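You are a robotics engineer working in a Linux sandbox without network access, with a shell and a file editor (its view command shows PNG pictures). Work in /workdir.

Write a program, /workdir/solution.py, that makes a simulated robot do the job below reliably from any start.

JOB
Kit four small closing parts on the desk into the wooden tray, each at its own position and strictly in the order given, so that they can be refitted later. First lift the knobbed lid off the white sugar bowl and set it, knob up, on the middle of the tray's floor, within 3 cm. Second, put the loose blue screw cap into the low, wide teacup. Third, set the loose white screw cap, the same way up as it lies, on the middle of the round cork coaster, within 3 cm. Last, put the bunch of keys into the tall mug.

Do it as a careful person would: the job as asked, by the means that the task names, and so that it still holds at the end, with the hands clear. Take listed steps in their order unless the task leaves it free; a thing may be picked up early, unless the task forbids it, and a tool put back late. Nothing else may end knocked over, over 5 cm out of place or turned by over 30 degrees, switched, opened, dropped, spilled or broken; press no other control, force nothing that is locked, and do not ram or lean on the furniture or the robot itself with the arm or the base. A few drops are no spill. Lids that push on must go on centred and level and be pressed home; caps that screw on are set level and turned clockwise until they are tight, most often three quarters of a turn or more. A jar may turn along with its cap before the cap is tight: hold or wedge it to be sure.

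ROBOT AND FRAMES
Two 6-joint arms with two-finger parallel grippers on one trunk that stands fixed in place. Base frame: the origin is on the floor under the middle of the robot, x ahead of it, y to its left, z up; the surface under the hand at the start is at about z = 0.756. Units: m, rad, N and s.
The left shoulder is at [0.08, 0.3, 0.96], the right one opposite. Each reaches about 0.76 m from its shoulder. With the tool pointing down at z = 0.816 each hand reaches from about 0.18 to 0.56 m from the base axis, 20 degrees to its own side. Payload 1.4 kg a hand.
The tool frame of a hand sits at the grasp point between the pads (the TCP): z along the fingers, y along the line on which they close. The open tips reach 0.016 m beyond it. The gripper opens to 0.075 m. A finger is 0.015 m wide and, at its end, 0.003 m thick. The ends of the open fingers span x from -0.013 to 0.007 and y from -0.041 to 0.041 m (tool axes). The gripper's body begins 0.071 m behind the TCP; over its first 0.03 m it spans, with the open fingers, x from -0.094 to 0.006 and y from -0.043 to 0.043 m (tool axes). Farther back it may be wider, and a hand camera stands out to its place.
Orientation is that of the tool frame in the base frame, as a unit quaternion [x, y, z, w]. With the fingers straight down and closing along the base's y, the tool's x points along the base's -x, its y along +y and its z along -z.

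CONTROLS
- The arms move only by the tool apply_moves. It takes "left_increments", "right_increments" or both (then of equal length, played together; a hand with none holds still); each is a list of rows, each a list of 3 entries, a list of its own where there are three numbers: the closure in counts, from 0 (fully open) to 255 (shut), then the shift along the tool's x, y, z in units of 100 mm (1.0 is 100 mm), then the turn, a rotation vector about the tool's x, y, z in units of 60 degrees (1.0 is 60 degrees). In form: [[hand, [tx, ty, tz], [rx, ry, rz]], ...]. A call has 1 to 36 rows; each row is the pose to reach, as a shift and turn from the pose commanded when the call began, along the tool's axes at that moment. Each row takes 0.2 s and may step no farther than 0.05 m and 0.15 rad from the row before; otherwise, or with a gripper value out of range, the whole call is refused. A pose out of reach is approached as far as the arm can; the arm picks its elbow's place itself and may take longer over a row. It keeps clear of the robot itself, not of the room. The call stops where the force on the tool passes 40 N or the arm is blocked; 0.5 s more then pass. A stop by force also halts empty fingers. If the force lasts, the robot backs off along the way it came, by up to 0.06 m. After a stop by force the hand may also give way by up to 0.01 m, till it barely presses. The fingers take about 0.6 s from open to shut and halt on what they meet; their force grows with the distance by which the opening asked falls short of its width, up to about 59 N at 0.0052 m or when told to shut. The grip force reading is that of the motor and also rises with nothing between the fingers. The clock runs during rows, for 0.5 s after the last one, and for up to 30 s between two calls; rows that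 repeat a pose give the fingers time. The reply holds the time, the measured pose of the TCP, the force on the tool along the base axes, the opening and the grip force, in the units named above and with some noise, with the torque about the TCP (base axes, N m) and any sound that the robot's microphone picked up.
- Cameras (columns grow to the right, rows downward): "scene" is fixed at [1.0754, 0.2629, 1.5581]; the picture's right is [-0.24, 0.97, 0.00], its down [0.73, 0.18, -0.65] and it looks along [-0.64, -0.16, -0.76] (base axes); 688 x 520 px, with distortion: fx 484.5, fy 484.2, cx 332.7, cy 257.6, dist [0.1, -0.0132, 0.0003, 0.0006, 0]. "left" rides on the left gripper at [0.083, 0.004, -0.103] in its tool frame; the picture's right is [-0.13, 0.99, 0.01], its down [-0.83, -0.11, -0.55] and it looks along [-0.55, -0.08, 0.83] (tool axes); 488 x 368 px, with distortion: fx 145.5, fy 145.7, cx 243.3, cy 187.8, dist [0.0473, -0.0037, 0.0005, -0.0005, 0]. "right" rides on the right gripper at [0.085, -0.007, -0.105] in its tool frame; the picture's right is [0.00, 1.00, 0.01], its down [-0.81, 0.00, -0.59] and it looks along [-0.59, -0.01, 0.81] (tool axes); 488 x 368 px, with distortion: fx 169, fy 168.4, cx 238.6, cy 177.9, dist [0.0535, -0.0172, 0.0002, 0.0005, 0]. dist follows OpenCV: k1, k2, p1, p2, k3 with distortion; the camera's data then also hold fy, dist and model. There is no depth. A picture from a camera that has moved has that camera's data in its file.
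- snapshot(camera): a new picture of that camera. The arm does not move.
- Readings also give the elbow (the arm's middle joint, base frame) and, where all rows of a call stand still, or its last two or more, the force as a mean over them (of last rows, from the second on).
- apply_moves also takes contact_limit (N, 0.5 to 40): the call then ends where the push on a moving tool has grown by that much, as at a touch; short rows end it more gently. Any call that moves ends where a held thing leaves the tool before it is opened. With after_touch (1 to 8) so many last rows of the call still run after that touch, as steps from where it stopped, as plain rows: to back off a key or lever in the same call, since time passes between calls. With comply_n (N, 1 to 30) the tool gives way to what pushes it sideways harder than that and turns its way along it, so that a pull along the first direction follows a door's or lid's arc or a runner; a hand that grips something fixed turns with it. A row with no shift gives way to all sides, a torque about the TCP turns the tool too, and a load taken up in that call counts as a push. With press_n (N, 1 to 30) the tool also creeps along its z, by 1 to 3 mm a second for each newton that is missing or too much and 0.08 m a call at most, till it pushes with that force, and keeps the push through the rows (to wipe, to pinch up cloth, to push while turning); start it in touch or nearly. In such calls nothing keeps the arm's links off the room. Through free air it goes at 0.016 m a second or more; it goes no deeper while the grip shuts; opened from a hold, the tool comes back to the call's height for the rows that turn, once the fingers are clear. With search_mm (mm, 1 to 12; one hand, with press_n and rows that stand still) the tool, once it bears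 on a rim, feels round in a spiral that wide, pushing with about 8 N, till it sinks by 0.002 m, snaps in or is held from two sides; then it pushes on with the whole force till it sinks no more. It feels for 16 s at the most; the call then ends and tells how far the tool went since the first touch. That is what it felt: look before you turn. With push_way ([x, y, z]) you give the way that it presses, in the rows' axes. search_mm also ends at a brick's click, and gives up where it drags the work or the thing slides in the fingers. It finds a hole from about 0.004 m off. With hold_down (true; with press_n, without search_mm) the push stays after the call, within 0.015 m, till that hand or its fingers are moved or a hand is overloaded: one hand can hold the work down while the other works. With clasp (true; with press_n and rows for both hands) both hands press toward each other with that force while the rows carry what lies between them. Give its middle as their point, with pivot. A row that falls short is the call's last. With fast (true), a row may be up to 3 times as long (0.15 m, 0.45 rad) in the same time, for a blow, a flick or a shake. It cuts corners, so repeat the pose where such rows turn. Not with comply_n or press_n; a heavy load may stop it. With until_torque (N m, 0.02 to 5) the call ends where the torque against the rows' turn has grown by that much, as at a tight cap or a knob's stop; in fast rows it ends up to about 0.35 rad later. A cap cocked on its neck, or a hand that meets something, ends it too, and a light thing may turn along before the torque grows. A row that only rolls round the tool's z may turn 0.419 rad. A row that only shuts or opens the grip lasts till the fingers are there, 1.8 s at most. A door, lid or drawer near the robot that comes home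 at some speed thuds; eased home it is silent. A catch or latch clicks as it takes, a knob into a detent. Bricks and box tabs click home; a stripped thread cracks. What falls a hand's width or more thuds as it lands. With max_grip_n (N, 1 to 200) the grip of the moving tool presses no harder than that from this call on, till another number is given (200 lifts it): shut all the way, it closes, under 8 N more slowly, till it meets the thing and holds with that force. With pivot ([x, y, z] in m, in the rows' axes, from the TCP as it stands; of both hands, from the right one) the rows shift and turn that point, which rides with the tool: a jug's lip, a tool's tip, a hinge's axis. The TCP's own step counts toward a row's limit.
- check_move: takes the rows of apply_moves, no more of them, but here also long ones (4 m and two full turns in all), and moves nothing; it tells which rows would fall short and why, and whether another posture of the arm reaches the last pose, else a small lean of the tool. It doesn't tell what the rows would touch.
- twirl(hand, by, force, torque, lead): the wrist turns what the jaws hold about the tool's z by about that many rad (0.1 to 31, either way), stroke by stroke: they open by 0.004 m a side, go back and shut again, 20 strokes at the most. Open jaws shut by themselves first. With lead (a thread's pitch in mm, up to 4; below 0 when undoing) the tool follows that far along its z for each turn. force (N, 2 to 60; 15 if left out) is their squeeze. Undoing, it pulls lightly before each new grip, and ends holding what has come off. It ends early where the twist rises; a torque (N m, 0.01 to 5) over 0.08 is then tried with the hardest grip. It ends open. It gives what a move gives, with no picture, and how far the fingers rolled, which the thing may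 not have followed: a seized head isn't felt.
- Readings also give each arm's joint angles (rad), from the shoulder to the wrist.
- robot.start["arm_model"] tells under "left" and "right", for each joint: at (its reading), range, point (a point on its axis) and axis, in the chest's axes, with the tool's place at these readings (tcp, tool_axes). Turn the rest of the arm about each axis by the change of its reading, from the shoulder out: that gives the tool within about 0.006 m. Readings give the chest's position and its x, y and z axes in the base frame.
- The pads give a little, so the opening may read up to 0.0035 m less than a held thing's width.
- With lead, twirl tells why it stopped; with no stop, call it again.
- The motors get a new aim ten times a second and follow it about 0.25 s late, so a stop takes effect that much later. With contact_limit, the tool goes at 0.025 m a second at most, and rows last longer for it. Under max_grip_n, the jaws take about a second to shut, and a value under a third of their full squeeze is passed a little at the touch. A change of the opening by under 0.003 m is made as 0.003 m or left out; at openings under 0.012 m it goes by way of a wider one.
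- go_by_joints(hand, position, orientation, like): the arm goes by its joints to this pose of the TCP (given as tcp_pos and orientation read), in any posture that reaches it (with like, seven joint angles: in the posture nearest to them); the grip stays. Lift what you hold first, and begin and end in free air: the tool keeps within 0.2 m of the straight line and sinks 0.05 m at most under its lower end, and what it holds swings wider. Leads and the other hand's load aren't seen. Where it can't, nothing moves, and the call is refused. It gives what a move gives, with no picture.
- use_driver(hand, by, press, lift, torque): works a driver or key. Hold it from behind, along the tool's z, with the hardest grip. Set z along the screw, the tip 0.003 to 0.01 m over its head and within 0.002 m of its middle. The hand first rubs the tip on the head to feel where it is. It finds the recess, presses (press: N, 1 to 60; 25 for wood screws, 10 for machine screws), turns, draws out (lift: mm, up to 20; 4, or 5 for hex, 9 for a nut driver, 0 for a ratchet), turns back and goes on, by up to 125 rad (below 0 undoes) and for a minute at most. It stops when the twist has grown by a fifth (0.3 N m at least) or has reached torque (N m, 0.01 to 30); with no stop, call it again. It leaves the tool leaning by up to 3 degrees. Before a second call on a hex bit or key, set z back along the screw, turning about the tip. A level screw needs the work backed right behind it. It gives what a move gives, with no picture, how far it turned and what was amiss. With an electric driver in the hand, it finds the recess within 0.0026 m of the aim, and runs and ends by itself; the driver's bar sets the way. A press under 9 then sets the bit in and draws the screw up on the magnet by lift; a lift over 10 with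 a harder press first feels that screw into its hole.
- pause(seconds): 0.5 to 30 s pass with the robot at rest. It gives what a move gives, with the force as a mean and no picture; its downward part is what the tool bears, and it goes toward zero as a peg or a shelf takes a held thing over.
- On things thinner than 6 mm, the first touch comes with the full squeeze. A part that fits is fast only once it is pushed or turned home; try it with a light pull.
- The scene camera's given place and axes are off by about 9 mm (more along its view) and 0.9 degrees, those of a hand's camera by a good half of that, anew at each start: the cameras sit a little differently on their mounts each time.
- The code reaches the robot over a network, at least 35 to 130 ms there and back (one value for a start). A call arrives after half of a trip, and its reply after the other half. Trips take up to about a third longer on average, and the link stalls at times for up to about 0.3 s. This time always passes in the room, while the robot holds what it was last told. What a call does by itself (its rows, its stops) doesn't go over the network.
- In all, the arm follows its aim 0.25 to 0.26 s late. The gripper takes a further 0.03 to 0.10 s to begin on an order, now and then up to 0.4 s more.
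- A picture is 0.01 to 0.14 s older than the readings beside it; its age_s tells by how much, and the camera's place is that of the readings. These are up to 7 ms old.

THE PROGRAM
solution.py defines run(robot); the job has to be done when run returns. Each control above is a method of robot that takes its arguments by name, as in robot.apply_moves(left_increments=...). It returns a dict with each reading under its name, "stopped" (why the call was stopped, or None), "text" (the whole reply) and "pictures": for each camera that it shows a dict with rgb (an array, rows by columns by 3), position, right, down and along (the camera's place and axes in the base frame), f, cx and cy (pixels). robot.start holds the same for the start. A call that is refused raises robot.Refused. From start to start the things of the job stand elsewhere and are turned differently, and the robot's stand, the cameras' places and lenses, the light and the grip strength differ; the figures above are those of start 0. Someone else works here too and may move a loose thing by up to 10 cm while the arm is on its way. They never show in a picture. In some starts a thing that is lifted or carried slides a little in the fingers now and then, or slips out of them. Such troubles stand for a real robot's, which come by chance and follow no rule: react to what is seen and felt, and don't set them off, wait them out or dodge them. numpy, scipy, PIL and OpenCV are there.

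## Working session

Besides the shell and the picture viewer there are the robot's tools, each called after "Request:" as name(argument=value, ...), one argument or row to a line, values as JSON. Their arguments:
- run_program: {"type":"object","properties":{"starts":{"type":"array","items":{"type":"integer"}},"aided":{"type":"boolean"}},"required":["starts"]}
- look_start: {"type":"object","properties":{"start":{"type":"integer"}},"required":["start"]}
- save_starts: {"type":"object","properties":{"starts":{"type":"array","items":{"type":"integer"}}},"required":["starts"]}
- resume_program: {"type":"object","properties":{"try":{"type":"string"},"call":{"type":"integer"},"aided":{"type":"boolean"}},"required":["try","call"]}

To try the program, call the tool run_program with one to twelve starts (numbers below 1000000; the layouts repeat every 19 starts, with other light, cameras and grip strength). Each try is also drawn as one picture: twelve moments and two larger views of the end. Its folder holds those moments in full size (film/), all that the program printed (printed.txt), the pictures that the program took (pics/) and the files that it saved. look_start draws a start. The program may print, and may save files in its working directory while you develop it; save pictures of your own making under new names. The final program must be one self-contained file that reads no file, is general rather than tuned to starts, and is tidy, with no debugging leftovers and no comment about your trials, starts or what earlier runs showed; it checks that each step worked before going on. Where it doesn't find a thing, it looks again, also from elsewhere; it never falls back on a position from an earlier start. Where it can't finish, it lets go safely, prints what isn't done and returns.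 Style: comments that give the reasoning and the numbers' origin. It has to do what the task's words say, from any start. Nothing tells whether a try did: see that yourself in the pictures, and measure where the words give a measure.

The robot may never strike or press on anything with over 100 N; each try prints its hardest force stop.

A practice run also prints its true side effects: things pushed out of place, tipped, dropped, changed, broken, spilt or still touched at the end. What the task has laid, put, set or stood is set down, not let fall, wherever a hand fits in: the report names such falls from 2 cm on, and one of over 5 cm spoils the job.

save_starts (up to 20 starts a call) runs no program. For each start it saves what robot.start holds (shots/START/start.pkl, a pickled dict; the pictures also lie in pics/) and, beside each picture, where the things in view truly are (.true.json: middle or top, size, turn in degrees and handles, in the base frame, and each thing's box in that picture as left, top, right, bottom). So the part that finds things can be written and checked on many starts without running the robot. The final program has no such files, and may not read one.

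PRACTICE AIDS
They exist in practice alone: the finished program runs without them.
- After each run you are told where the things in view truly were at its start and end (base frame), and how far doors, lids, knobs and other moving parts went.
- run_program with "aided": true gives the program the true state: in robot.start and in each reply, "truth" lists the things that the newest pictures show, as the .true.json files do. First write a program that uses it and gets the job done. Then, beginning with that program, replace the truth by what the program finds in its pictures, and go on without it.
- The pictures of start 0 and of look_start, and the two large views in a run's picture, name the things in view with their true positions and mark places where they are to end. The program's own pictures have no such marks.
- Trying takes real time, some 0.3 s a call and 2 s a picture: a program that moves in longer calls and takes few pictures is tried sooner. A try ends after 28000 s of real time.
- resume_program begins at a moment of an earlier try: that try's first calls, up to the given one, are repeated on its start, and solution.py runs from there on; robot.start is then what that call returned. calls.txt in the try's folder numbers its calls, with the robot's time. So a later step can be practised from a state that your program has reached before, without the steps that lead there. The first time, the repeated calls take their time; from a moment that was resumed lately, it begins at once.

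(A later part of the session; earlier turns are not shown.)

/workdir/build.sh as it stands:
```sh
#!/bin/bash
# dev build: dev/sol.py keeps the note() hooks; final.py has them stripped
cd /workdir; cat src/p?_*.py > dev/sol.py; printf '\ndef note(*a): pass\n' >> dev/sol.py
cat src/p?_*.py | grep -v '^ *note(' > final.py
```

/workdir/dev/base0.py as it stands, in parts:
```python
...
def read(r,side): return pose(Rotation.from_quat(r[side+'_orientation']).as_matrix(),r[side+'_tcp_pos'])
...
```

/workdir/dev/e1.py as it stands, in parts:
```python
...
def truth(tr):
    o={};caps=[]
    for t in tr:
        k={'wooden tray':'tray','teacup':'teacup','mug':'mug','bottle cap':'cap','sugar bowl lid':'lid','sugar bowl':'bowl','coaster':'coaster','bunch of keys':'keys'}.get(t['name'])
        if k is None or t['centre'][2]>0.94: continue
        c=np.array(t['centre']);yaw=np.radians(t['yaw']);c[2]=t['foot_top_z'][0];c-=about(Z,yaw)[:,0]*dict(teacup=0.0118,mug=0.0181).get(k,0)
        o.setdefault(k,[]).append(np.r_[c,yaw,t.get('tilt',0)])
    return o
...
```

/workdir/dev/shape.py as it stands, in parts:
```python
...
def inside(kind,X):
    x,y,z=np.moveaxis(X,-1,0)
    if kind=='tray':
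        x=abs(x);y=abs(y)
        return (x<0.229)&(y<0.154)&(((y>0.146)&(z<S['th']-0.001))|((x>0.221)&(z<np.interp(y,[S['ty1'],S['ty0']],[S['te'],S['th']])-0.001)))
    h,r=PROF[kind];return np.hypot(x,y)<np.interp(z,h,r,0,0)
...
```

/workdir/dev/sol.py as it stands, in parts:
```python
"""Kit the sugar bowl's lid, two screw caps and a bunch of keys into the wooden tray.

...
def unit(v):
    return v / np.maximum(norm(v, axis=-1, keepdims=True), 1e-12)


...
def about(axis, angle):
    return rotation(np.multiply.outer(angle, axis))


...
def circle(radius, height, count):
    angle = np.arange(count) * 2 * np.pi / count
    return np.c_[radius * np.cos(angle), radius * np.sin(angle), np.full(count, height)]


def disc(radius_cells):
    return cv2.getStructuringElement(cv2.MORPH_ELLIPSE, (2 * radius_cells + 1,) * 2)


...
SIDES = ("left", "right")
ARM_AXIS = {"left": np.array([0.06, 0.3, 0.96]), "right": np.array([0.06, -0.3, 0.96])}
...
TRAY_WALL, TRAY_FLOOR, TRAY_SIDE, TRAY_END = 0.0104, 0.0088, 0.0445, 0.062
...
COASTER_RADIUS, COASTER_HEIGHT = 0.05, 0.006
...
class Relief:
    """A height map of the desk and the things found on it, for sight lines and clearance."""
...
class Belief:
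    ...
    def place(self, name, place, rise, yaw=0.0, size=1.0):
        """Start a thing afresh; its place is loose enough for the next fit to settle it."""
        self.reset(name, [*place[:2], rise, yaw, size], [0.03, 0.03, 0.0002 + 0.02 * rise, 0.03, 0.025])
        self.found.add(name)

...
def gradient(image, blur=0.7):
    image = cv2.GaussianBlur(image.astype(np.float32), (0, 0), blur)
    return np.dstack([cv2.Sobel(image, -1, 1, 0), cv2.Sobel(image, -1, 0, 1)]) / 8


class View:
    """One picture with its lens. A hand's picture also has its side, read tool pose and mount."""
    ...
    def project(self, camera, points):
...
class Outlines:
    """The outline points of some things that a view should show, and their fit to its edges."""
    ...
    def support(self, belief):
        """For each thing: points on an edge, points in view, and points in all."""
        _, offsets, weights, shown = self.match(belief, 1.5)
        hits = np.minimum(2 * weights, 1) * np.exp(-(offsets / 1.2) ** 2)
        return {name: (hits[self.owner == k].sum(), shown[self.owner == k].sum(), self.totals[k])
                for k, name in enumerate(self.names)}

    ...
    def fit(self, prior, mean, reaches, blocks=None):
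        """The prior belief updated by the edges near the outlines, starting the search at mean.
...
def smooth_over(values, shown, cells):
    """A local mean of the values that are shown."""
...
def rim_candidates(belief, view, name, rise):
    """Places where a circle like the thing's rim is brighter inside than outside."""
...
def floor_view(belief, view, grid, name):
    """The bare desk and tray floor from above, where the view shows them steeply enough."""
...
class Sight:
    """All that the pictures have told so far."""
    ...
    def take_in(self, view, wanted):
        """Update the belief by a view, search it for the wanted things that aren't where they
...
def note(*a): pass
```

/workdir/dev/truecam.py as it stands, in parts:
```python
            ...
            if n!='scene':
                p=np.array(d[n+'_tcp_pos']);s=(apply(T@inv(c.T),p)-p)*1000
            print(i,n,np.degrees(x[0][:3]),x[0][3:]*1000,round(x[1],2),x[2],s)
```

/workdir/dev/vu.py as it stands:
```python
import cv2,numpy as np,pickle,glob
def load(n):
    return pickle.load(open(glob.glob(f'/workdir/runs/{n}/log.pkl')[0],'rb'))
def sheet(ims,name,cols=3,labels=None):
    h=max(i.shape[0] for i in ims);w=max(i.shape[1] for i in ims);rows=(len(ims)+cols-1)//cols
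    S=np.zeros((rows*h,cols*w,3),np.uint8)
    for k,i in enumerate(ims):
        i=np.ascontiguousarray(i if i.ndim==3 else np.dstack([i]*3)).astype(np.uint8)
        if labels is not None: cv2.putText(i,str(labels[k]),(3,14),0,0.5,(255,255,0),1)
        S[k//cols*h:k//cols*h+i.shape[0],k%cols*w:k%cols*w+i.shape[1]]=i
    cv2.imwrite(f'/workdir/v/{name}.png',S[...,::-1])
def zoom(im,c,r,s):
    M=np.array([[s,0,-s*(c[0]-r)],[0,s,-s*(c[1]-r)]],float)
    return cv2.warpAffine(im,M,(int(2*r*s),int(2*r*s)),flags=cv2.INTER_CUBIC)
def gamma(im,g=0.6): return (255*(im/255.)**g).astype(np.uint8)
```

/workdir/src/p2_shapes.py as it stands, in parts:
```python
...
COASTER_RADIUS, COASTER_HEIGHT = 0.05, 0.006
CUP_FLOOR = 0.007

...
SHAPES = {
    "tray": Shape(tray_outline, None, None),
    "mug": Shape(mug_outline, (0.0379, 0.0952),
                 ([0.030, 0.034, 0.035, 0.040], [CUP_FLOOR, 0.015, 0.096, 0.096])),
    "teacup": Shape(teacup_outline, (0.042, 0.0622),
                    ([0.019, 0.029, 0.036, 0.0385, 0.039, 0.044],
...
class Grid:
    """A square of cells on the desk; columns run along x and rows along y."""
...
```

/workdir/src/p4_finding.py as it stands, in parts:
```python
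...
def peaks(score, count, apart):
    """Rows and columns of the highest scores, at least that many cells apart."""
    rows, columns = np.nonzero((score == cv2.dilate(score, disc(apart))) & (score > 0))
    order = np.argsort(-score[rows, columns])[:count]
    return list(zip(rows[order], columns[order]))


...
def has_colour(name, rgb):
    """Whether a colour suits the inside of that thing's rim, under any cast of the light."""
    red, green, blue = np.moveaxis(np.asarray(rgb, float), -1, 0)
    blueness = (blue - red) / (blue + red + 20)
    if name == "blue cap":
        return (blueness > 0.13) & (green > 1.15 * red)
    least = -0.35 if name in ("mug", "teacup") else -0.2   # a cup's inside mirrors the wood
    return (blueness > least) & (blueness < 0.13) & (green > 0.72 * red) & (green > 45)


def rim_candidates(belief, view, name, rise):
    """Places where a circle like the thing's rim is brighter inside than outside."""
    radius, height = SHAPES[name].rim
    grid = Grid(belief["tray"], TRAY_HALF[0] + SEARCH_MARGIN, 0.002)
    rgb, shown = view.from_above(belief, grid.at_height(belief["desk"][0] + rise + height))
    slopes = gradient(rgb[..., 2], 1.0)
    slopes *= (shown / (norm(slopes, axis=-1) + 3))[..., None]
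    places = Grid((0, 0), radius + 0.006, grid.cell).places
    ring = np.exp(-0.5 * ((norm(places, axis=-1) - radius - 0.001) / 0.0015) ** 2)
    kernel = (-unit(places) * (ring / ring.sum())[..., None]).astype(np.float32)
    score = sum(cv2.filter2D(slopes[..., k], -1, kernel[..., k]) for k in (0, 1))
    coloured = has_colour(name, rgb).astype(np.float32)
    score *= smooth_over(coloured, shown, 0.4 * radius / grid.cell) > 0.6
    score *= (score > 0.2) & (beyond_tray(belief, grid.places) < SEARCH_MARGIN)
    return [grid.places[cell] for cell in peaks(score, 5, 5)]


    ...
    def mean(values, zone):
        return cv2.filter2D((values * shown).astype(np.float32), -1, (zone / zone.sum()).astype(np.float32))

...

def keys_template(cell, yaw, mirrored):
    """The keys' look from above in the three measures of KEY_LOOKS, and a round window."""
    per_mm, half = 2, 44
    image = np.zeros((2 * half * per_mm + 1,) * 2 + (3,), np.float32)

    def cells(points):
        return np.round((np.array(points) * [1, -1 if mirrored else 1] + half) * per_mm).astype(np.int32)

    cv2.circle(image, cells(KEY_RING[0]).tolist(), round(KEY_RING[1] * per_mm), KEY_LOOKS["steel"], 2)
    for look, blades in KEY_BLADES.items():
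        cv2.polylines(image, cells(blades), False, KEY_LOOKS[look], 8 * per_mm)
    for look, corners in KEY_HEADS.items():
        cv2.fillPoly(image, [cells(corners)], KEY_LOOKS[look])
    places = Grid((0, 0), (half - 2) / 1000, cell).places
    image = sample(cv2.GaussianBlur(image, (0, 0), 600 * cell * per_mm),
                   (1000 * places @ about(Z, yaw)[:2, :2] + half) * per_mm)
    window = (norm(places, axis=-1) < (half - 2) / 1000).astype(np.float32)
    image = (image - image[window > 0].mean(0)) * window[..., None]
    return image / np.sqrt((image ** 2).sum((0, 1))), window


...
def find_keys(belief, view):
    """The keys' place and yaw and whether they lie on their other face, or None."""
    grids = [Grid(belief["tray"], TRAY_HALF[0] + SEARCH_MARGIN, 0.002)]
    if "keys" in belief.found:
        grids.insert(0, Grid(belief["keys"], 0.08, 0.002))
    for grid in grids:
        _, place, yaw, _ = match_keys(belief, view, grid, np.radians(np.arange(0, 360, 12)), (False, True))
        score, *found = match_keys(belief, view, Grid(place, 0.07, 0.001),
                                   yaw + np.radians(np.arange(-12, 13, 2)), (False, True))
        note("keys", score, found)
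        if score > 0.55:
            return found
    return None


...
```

```bash
cd /workdir/dev; cat > z1.py <<'E'
import sys,pickle,json,sol
from sol import *
from vu import *
from e1 import truth
ims=[]
for i in map(int,sys.argv[1:]):
    d=pickle.load(open(f'/workdir/shots/{i}/start.pkl','rb'));tr=truth(json.load(open(f'/workdir/shots/{i}/pics/000_scene.true.json'))['things'])
    v=View(d['pictures']['scene']);c=v.project(v.given,tr['tray'][0][:3])
    ims.append(zoom(v.rgb,c,150,2))
sheet(ims,'a',3,sys.argv[1:])
E
python3 z1.py 0 6 10 14 15 18
```

```text
(no output)
```

View /workdir/v/a.png

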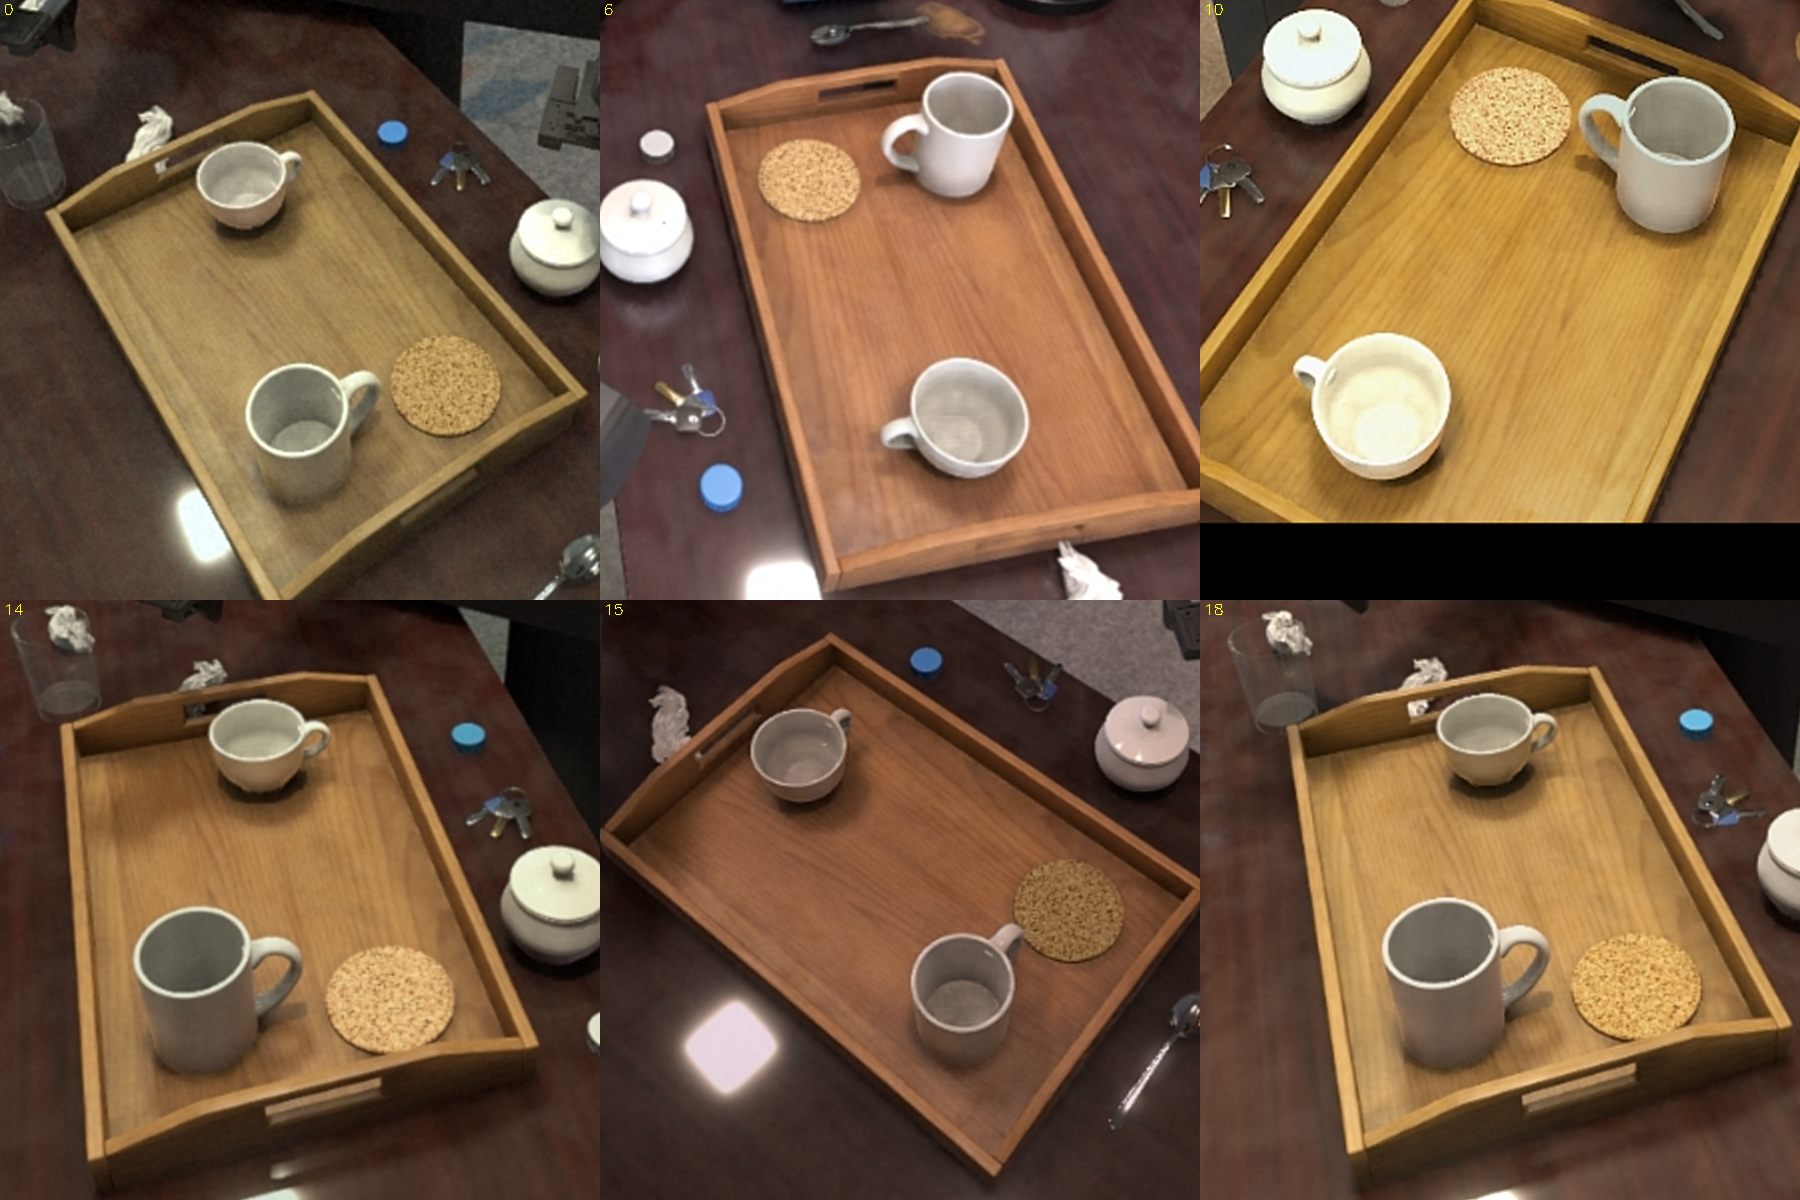

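```bash
cd /workdir/dev; cat > z2.py <<'E'
import sys,pickle,json,sol
from sol import *
from vu import *
from e1 import truth
for i in map(int,sys.argv[1:]):
    d=pickle.load(open(f'/workdir/shots/{i}/start.pkl','rb'));tr=truth(json.load(open(f'/workdir/shots/{i}/pics/000_scene.true.json'))['things'])
    v=View(d['pictures']['scene']);s=Sight();s.take_in(v,set());b=s.belief
    c=rim_candidates(b,v,'mug',TRAY_FLOOR/2)
    m=tr['mug'][0][:2]-tr['tray'][0][:2]+b['tray'][:2]
    t=copy.deepcopy(b);t.place('mug',m,TRAY_FLOOR);o=Outlines(t,v,['mug'],Relief(b));t=o.fit(t,t.mean,(4,3,2,1.5),['mug'])
    print(i,[round(norm(p-m)*1000) for p in c],o.support(t),(t['mug'][:2]-m)*1000,round(t['mug'][4],3))
E
OMP_NUM_THREADS=1 python3 z2.py 0 1 2 3 6 10 14 15 18
```

```text
0 [287, 271, 93, 443, 120] {'mug': (np.float64(67.88181637897031), np.int64(84), 84)} [-0.3  0.1] 0.998
1 [285, 271, 257, 285, 46] {'mug': (np.float64(73.33016286328196), np.int64(84), 84)} [1.4 1.1] 1.007
2 [280, 270, 59, 250, 38] {'mug': (np.float64(76.53345582621542), np.int64(84), 84)} [1.3 1.3] 1.008
3 [287, 287, 65, 239, 250] {'mug': (np.float64(76.54605796731795), np.int64(84), 84)} [-1.1  1. ] 1.004
6 [321, 473, 329, 63, 236] {'mug': (np.float64(68.99322676812834), np.int64(84), 84)} [0.2 3.4] 1.019
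10 [282, 268, 116, 2, 253] {'mug': (np.float64(74.82182711331369), np.int64(84), 84)} [1.5 0.1] 0.995
14 [277, 262, 456, 144, 177] {'mug': (np.float64(63.124010011223604), np.int64(84), 84)} [0.4 1.2] 1.005
15 [298, 182, 211, 268, 476] {'mug': (np.float64(74.60654720615305), np.int64(84), 84)} [ 2.6 -0.6] 1.015
18 [296, 273, 449, 446, 565] {'mug': (np.float64(61.40276546269489), np.int64(84), 84)} [-0.5  1.2] 1.003
```

```bash
cd /workdir; python3 - <<'E'
import re
p='src/p4_finding.py';s=open(p).read()
s=s.replace('''    places = Grid((0, 0), radius + 0.006, grid.cell).places
    ring = np.exp(-0.5 * ((norm(places, axis=-1) - radius - 0.001) / 0.0015) ** 2)
    kernel = (-unit(places) * (ring / ring.sum())[..., None]).astype(np.float32)
''','''    places = Grid((0, 0), radius + 0.008, grid.cell).places
    # A cup's rim is a thin bright ring, so it has a second edge toward the shaded inside.
    edges = [(0.003, 1), (-0.003, -0.7)] if name in CUPS else [(0.001, 1)]
    ring = sum(weight * np.exp(-0.5 * ((norm(places, axis=-1) - radius - offset) / 0.0015) ** 2)
               for offset, weight in edges)
    kernel = (-unit(places) * (ring / abs(ring).sum())[..., None]).astype(np.float32)
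''').replace('name in ("mug", "teacup")','name in CUPS').replace('peaks(score, 5, 5)','peaks(score, 6, 5)')
open(p,'w').write(s)
p='src/p2_shapes.py';s=open(p).read()
s=s.replace('CUP_FLOOR = 0.007','CUPS, CUP_FLOOR = ("teacup", "mug"), 0.007')
open(p,'w').write(s)
E
./build.sh; cd dev; OMP_NUM_THREADS=1 python3 z2.py $(seq 0 19) | cut -c1-40
cat > z3.py <<'E'
import sys,pickle,json,sol
from sol import *
from vu import *
from e1 import truth
out={}
for i in range(20):
    d=pickle.load(open(f'/workdir/shots/{i}/start.pkl','rb'));tr=truth(json.load(open(f'/workdir/shots/{i}/pics/000_scene.true.json'))['things'])
    v=View(d['pictures']['scene']);s=Sight();s.take_in(v,set(SHAPES)-{'keys','coaster'});out[i]=s.belief
    t=tr['tray'][0];f=lambda n:((tr[n][0][:2]-t[:2])@about(Z,t[3])[:2,:2]*1000).round()
    print(i,set(SHAPES)-s.belief.found,f('mug'),f('coaster'),f('teacup'),round(norm(f('mug')-f('coaster'))),[round(np.degrees((tr[n][0][3]-t[3]))%360) for n in CUPS])
pickle.dump(out,open('bel.pkl','wb'))
E
OMP_NUM_THREADS=1 python3 z3.py
```

```text
0 [3, 257, 273, 119, 391, 433] {'mug': (
1 [3, 294, 277, 475, 286] {'mug': (np.fl
2 [5, 298, 274, 33, 270] {'mug': (np.flo
3 [7, 305, 45, 287, 287, 287] {'mug': (n
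4 [7, 248, 136, 275, 253, 572] {'mug': (
5 [2, 248, 146, 444, 270, 445] {'mug': (
6 [8, 303, 168, 327, 61, 320] {'mug': (n
7 [3, 258, 283, 140, 441, 455] {'mug': (
8 [4, 263, 300, 164, 589, 448] {'mug': (
9 [3, 262, 269, 544] {'mug': (np.float64
10 [2, 293, 120, 275] {'mug': (np.float6
11 [4, 299, 310, 452, 308] {'mug': (np.f
12 [4, 276, 325, 312, 364, 533] {'mug': 
13 [4, 255, 174, 299, 169, 71] {'mug': (
14 [2, 250, 145, 270] {'mug': (np.float6
15 [1, 270, 279, 468, 298] {'mug': (np.f
16 [3, 257, 276, 146, 60, 442] {'mug': (
17 [2, 266, 119, 284, 487, 379] {'mug': 
18 [4, 250, 449, 443, 285, 422] {'mug': 
19 [2, 260, 267, 565, 161, 184] {'mug': 
0 {'coaster', 'keys'} [-130.   70.] [-140.  -71.] [140. -18.] 141 [270, 270]
1 {'coaster', 'keys'} [-130.   71.] [-141.  -68.] [140. -21.] 139 [270, 270]
2 {'coaster', 'keys'} [-130.   70.] [-140.  -70.] [141. -20.] 140 [270, 270]
3 {'coaster', 'keys'} [-131.   69.] [-139.  -71.] [140. -19.] 140 [270, 270]
4 {'coaster', 'keys'} [-130.   70.] [-140.  -70.] [139. -20.] 140 [270, 270]
5 {'coaster', 'keys'} [-130.   70.] [-140.  -70.] [140. -21.] 140 [270, 270]
6 {'coaster', 'keys'} [-130.   70.] [-140.  -71.] [141. -19.] 141 [270, 270]
7 {'coaster', 'keys'} [-130.   71.] [-141.  -70.] [140. -22.] 141 [270, 270]
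8 {'coaster', 'keys'} [-131.   70.] [-140.  -71.] [140. -20.] 141 [270, 270]
9 {'coaster', 'keys'} [-130.   70.] [-139.  -70.] [141. -19.] 140 [270, 270]
10 {'coaster', 'keys'} [-131.   69.] [-140.  -72.] [140. -19.] 141 [270, 270]
11 {'coaster', 'keys'} [-130.   71.] [-140.  -69.] [140. -20.] 140 [270, 270]
12 {'coaster', 'keys'} [-130.   69.] [-140.  -72.] [140. -20.] 141 [270, 270]
13 {'coaster', 'keys'} [-130.   69.] [-140.  -71.] [141. -21.] 140 [270, 270]
14 {'coaster', 'keys'} [-129.   71.] [-140.  -69.] [140. -21.] 140 [270, 270]
15 {'coaster', 'keys'} [-130.   71.] [-141.  -69.] [139. -21.] 140 [270, 270]
16 {'coaster', 'keys'} [-130.   71.] [-140.  -69.] [140. -20.] 140 [270, 270]
17 {'coaster', 'keys'} [-129.   72.] [-140.  -68.] [140. -21.] 140 [270, 270]
18 {'coaster', 'keys'} [-130.   70.] [-140.  -69.] [140. -21.] 139 [270, 270]
19 {'coaster', 'keys'} [-130.   70.] [-140.  -71.] [140. -18.] 141 [270, 270]
```

```bash
cd /workdir/dev; cat > z4.py <<'E'
import sys,pickle,json,sol
from sol import *
from vu import *
B=pickle.load(open('bel.pkl','rb'));ims=[]
for i in range(20):
    d=pickle.load(open(f'/workdir/shots/{i}/start.pkl','rb'));view=View(d['pictures']['scene']);belief=B[i]
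    grid = Grid(belief["tray"], 0.3, 0.002)
    rgb, shown = floor_view(belief, view, grid, "coaster")
    colour = np.log(rgb.astype(np.float32) + 10)
    red,green,blue=np.moveaxis(cv2.GaussianBlur(colour,(0,0),1.5),-1,0)
    shown&=cv2.erode(((green-blue>0.2)&(red>green)).astype(np.uint8),disc(2))>0
    gx, gy = np.moveaxis(gradient(colour[..., 1] + colour[..., 2], 0.5), -1, 0)
    xx, xy, yy = (smooth_over(product, shown, 1.5) for product in (gx * gx, gx * gy, gy * gy))
    speckle = 0.5 * np.log(np.maximum((xx + yy) / 2 - np.hypot((xx - yy) / 2, xy), 0) + 1e-5)
    sp=speckle-np.median(speckle[shown])
    im=np.dstack([np.clip(64+100*sp,0,255)]*3);im[~shown]=(0,0,90);ims.append(im)
sheet(ims,'a',5,range(20))
E
python3 z4.py
```

```text
(no output)
```

View /workdir/v/a.png

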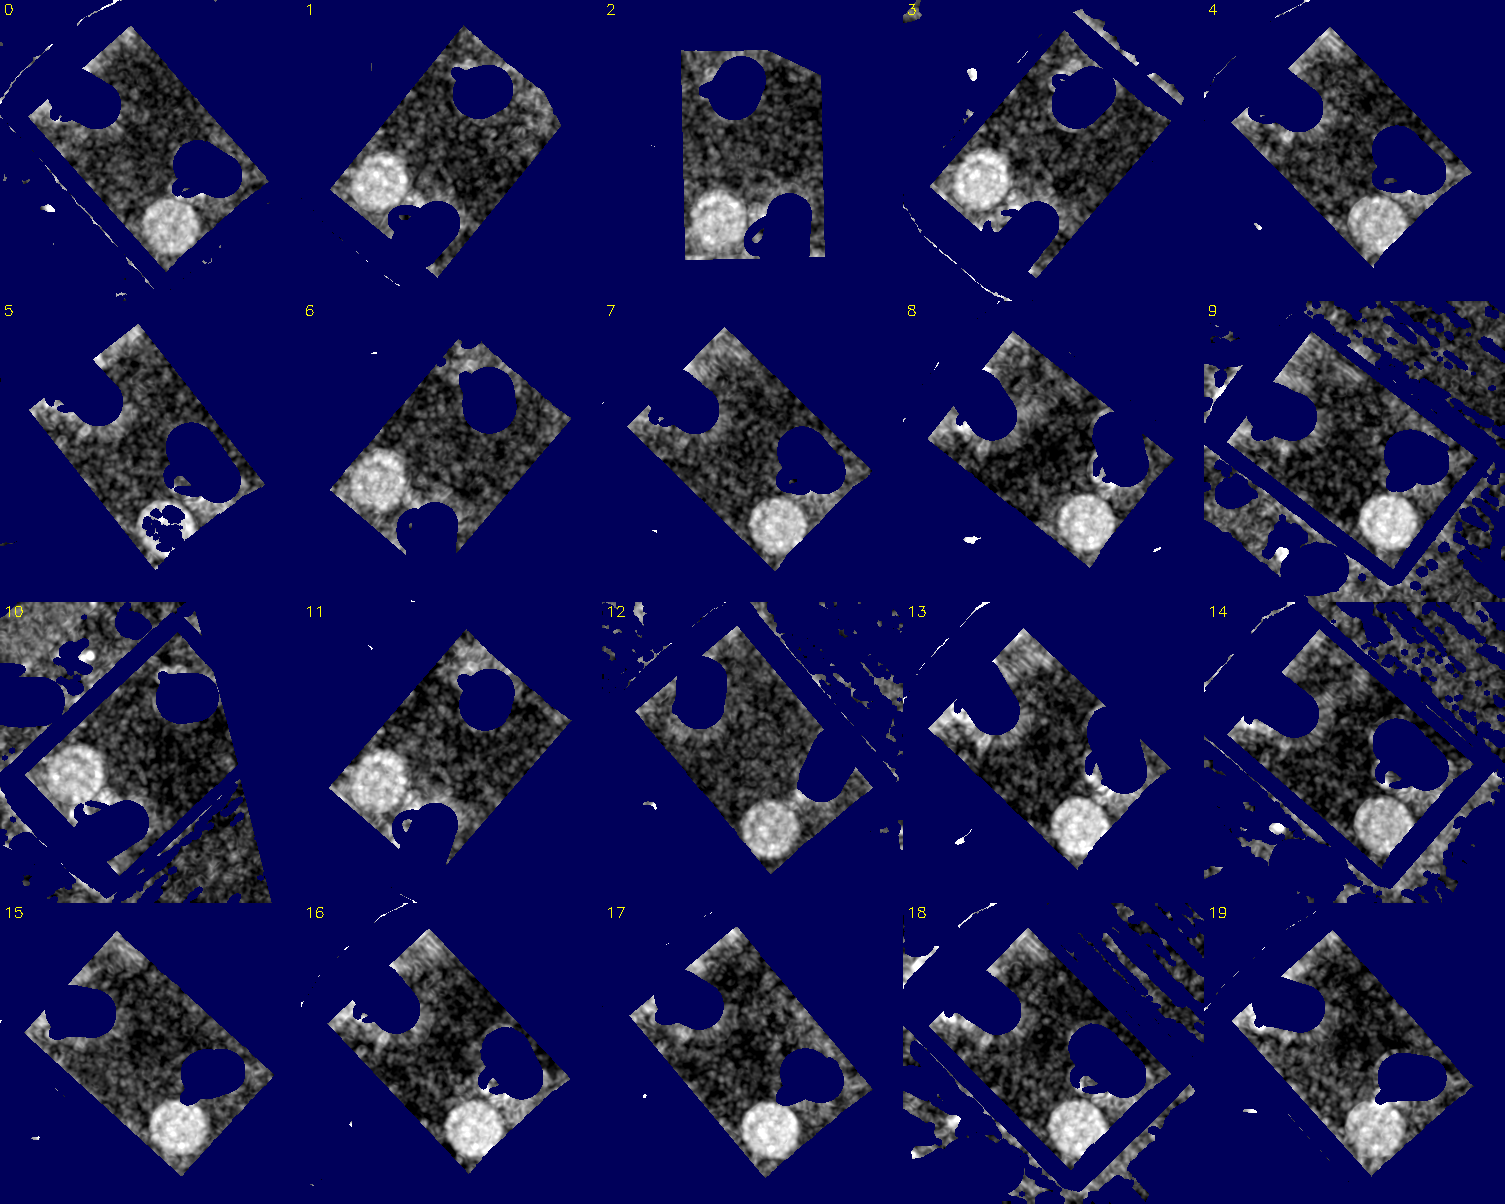

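```bash
cd /workdir; python3 - <<'E'
p='src/p4_finding.py';s=open(p).read()
a=s.index('    colour = np.log(rgb.astype(np.float32) + 10)');b=s.index('def keys_template')
s=s[:a]+'''    red, green, blue = np.moveaxis(cv2.GaussianBlur(rgb.astype(np.float32), (0, 0), 1.5), -1, 0)
    shown &= cv2.erode(((green > 1.1 * blue + 4) & (red > green)).astype(np.uint8), disc(2)) > 0
    if not shown.any():
        return None
    # Speckle is the contrast in the weakest direction: wood grain and edges have only one.
    gx, gy = np.moveaxis(gradient(np.sqrt(rgb[..., 1:].mean(2)), 0.5), -1, 0)
    xx, xy, yy = (smooth_over(product, shown, 1.5) for product in (gx * gx, gx * gy, gy * gy))
    speckle = np.sqrt(np.maximum((xx + yy) / 2 - np.hypot((xx - yy) / 2, xy), 1e-6))
    cork = np.clip(speckle / np.quantile(speckle[shown], 0.4) - 2.5, -1, 1) * shown   # cork has 4 times wood's
    window = norm(Grid((0, 0), 0.06, grid.cell).places, axis=-1) < COASTER_RADIUS + 0.005
    score = cv2.filter2D(cork.astype(np.float32), -1, (window / window.sum()).astype(np.float32))
    cell = np.unravel_index(score.argmax(), score.shape)
    note("coaster", score[cell], grid.places[cell])
    return grid.places[cell] if score[cell] > 0.45 else None


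'''+s[b:]
s=s.replace('if score > 0.55:','if score > 0.63:')
open(p,'w').write(s)
E
./build.sh; cd dev; (OMP_NUM_THREADS=1 python3 e1.py $(seq 0 9) > o1 &  OMP_NUM_THREADS=1 python3 e1.py $(seq 10 19) >o2; wait); cat o1 o2
```

```text
0 5s miss set() blue 2.3 bowl 2.4 coas 1.3 keys 1.7 kyaw 3.0 lid 2.5 mug 0.8 teac 2.0 whit 2.8 | c0.70 k0.79 m0.72 t0.76 l0.72 b0.72 w0.73
1 5s miss set() blue 2.5 bowl 3.8 coas 2.0 keys 3.6 kyaw 2.0 lid 2.8 mug 0.8 teac 1.6 whit 3.7 | c0.85 k0.77 m0.76 t0.75 l0.74 b0.71 w0.72
2 5s miss set() blue 1.6 bowl 2.5 coas 0.9 keys 3.1 kyaw 2.0 lid 1.9 mug 1.0 teac 0.8 whit 1.8 | c0.88 k0.76 m0.80 t0.74 l0.77 b0.71 w0.73
3 5s miss set() blue 3.2 bowl 3.8 coas 1.1 keys 2.9 kyaw 1.0 lid 2.3 mug 1.4 teac 2.0 whit 3.8 | c0.93 k0.74 m0.81 t0.79 l0.79 b0.73 w0.73
4 5s miss {'keys'} blue 3.2 bowl 2.8 coas 1.5 lid 3.1 mug 2.3 teac 0.4 whit 3.2 | c0.83 k0.59 m0.61 t0.69 l0.70 b0.72 w0.73
5 5s miss set() blue 1.2 bowl 2.8 coas 0.6 keys 1.6 kyaw 2.0 lid 2.3 mug 0.7 teac 2.0 whit 2.7 | c0.89 k0.78 m0.63 t0.76 l0.66 b0.73 w0.72
6 5s miss set() blue 3.0 bowl 3.7 coas 0.5 keys 1.7 kyaw -1.0 lid 3.7 mug 1.2 teac 1.2 whit 3.4 | c0.83 k0.79 m0.70 t0.70 l0.71 b0.63 w0.71
7 5s miss set() blue 1.7 bowl 2.1 coas 0.3 keys 3.7 kyaw -3.0 lid 1.9 mug 0.9 teac 1.8 whit 1.9 | c0.83 k0.68 m0.66 t0.72 l0.76 b0.73 w0.72
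8 5s miss set() blue 1.2 bowl 1.0 coas 0.4 keys 0.1 kyaw 0.0 lid 1.1 mug 1.3 teac 0.1 whit 0.7 | c0.93 k0.73 m0.77 t0.77 l0.73 b0.70 w0.71
9 5s miss set() blue 2.2 bowl 1.6 coas 0.7 keys 2.6 kyaw -1.0 lid 1.8 mug 0.3 teac 0.8 whit 2.5 | c0.95 k0.73 m0.72 t0.77 l0.75 b0.72 w0.73
10 5s miss set() blue 1.7 bowl 1.9 coas 1.2 keys 1.9 kyaw 3.0 lid 1.7 mug 1.3 teac 1.0 whit 1.5 | c0.94 k0.77 m0.79 t0.73 l0.74 b0.72 w0.73
11 5s miss set() blue 1.3 bowl 1.6 coas 2.7 keys 1.0 kyaw 1.0 lid 1.6 mug 1.7 teac 0.2 whit 2.7 | c0.90 k0.80 m0.81 t0.80 l0.75 b0.72 w0.72
12 5s miss set() blue 3.1 coas 1.5 keys 3.2 kyaw 1.0 lid 2.6 mug 0.9 teac 0.7 whit 2.5 | c0.67 k0.78 m0.81 t0.81 l0.77 b0.73 w0.73
13 5s miss {'keys'} blue 0.4 bowl 1.0 coas 0.9 lid 1.2 mug 0.5 teac 0.9 whit 1.0 | c0.92 k0.59 m0.67 t0.76 l0.74 b0.72 w0.73
14 5s miss set() blue 1.9 bowl 2.2 coas 1.8 keys 0.8 kyaw 2.0 lid 2.1 mug 0.8 teac 1.3 whit 2.3 | c0.88 k0.79 m0.66 t0.76 l0.74 b0.73 w0.72
15 5s miss set() blue 3.7 bowl 4.0 coas 1.7 keys 1.9 kyaw -2.0 lid 3.3 mug 1.3 teac 2.3 whit 2.9 | c0.91 k0.71 m0.76 t0.75 l0.74 b0.73 w0.72
16 5s miss set() blue 0.4 bowl 1.6 coas 0.5 keys 0.9 kyaw 2.0 lid 1.2 mug 0.8 teac 0.1 whit 1.3 | c0.94 k0.77 m0.70 t0.74 l0.73 b0.71 w0.73
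17 5s miss set() blue 2.4 bowl 4.2 coas 1.5 keys 2.1 kyaw 4.0 lid 3.3 mug 1.3 teac 1.8 whit 3.0 | c0.96 k0.77 m0.77 t0.75 l0.66 b0.73 w0.73
18 5s miss set() blue 0.9 bowl 1.9 coas 0.8 keys 3.2 kyaw 0.0 lid 1.2 mug 0.4 teac 1.2 whit 1.6 | c0.91 k0.71 m0.65 t0.75 l0.72 b0.73 w0.72
19 5s miss set() blue 2.0 bowl 1.8 coas 3.3 keys 2.2 kyaw 3.0 lid 2.5 mug 0.5 teac 1.8 whit 2.5 | c0.89 k0.80 m0.77 t0.70 l0.65 b0.72 w0.73
```

```bash
cd /workdir/dev; cat > z5.py <<'E'
import sys,pickle,json,sol
from sol import *
from vu import *
ims=[]
for i in range(19):
    th={}
    for c in('left','right','scene'):
        for t in json.load(open(f'/workdir/shots/{i}/pics/000_{c}.true.json'))['things']: th[(t['name'],tuple(t['centre']))]=t
    d=pickle.load(open(f'/workdir/shots/{i}/start.pkl','rb'))
    im=np.zeros((330,440,3),np.uint8);P=lambda p:(int(220-p[1]*290),int(315-p[0]*290))
    for t in th.values():
        h=t['foot_top_z'][1]-0.76
        if h>0.5 or h<-0.03: continue
        s=np.array(t['size'][:2])/2;R=about(Z,np.radians(t['yaw']))[:2,:2]
        c=np.array([P(np.array(t['centre'][:2])+R@(s*k)) for k in((1,1),(1,-1),(-1,-1),(-1,1))])
        job=t['name'] in('wooden tray','teacup','mug','bottle cap','sugar bowl lid','sugar bowl','coaster','bunch of keys')
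        cv2.polylines(im,[c],True,(0,255,0) if job else (255,60,60) if h>0.06 else (120,120,120))
        if not job and h>0.06: cv2.putText(im,f"{t['name'][:6]}{h*100:.0f}",P(t['centre']),0,0.35,(255,255,255))
    for s in SIDES: cv2.circle(im,P(ARM_AXIS[s]),4,(0,200,255),-1);cv2.circle(im,P(d[s+'_tcp_pos']),4,(255,255,0),-1)
    ims.append(im)
sheet(ims,'a',4,range(19))
E
python3 z5.py
```

```text
Traceback (most recent call last):
  File "/workdir/dev/z5.py", line 12, in <module>
    h=t['foot_top_z'][1]-0.76
      ~^^^^^^^^^^^^^^
KeyError: 'foot_top_z'
```

View /workdir/v/a.png

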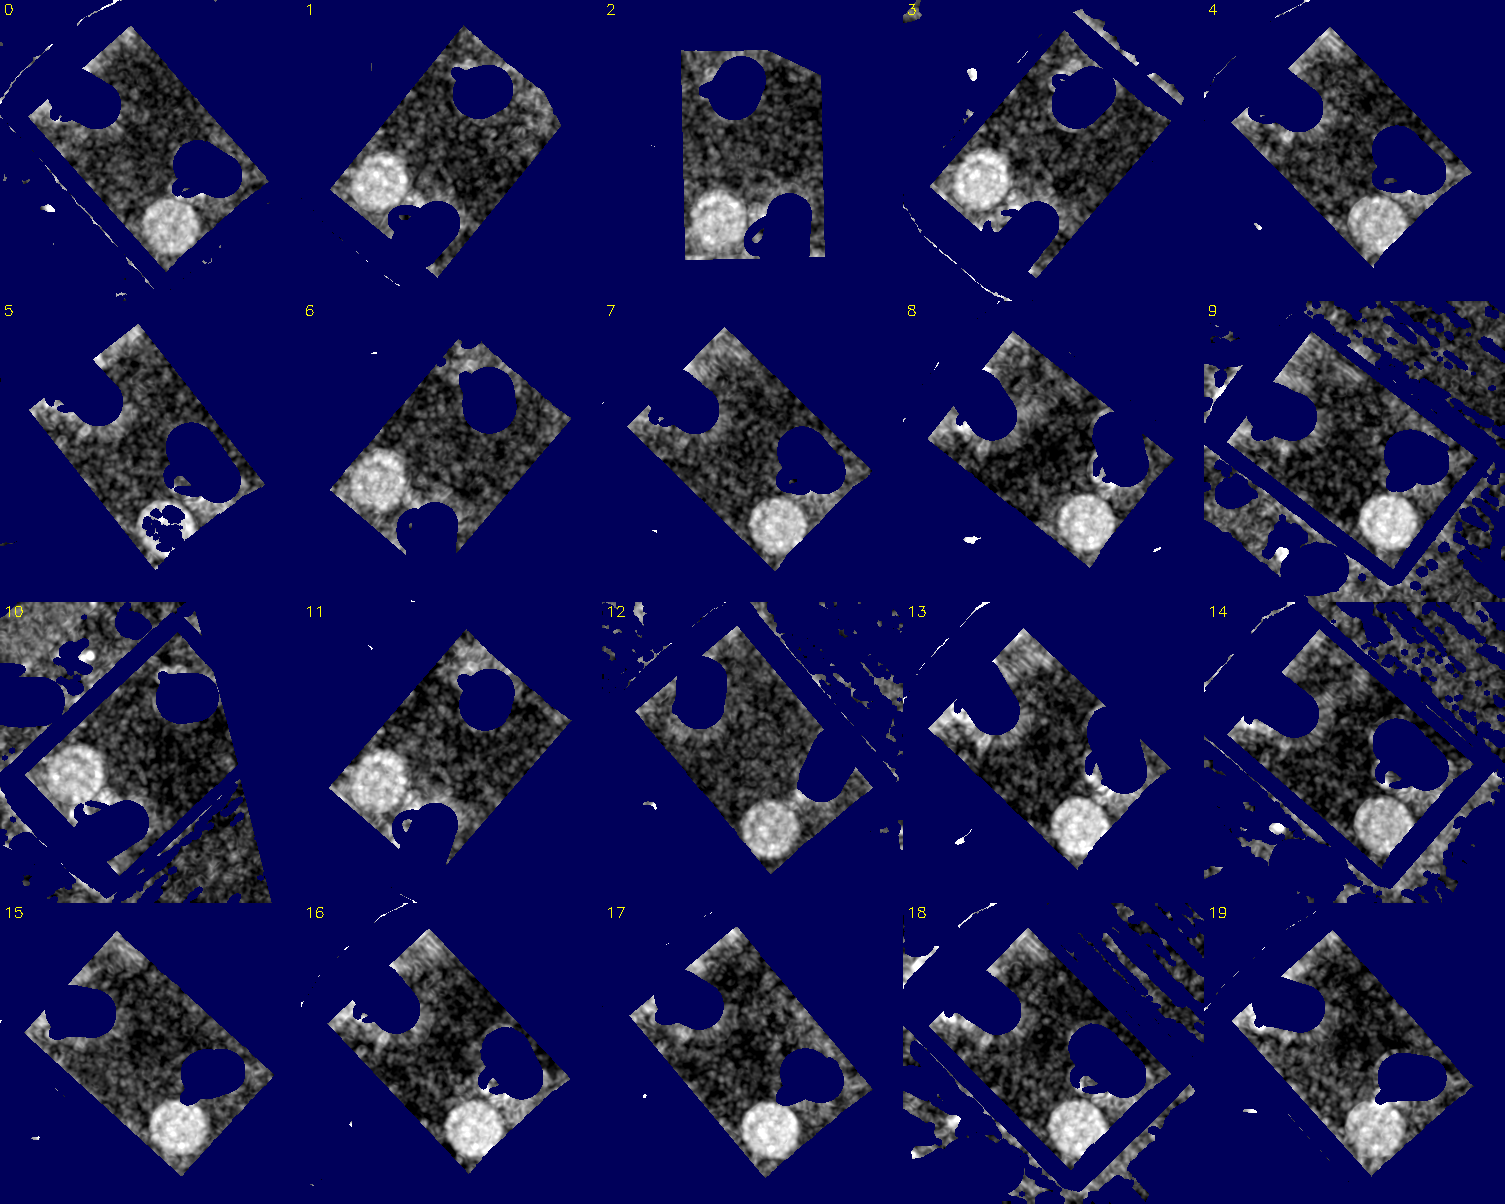

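```bash
cd /workdir/dev; sed -i "s/        h=t\['foot_top_z'\]\[1\]-0.76/        if 'foot_top_z' not in t: continue\n&/" z5.py; python3 z5.py && echo ok
```

```text
ok
```

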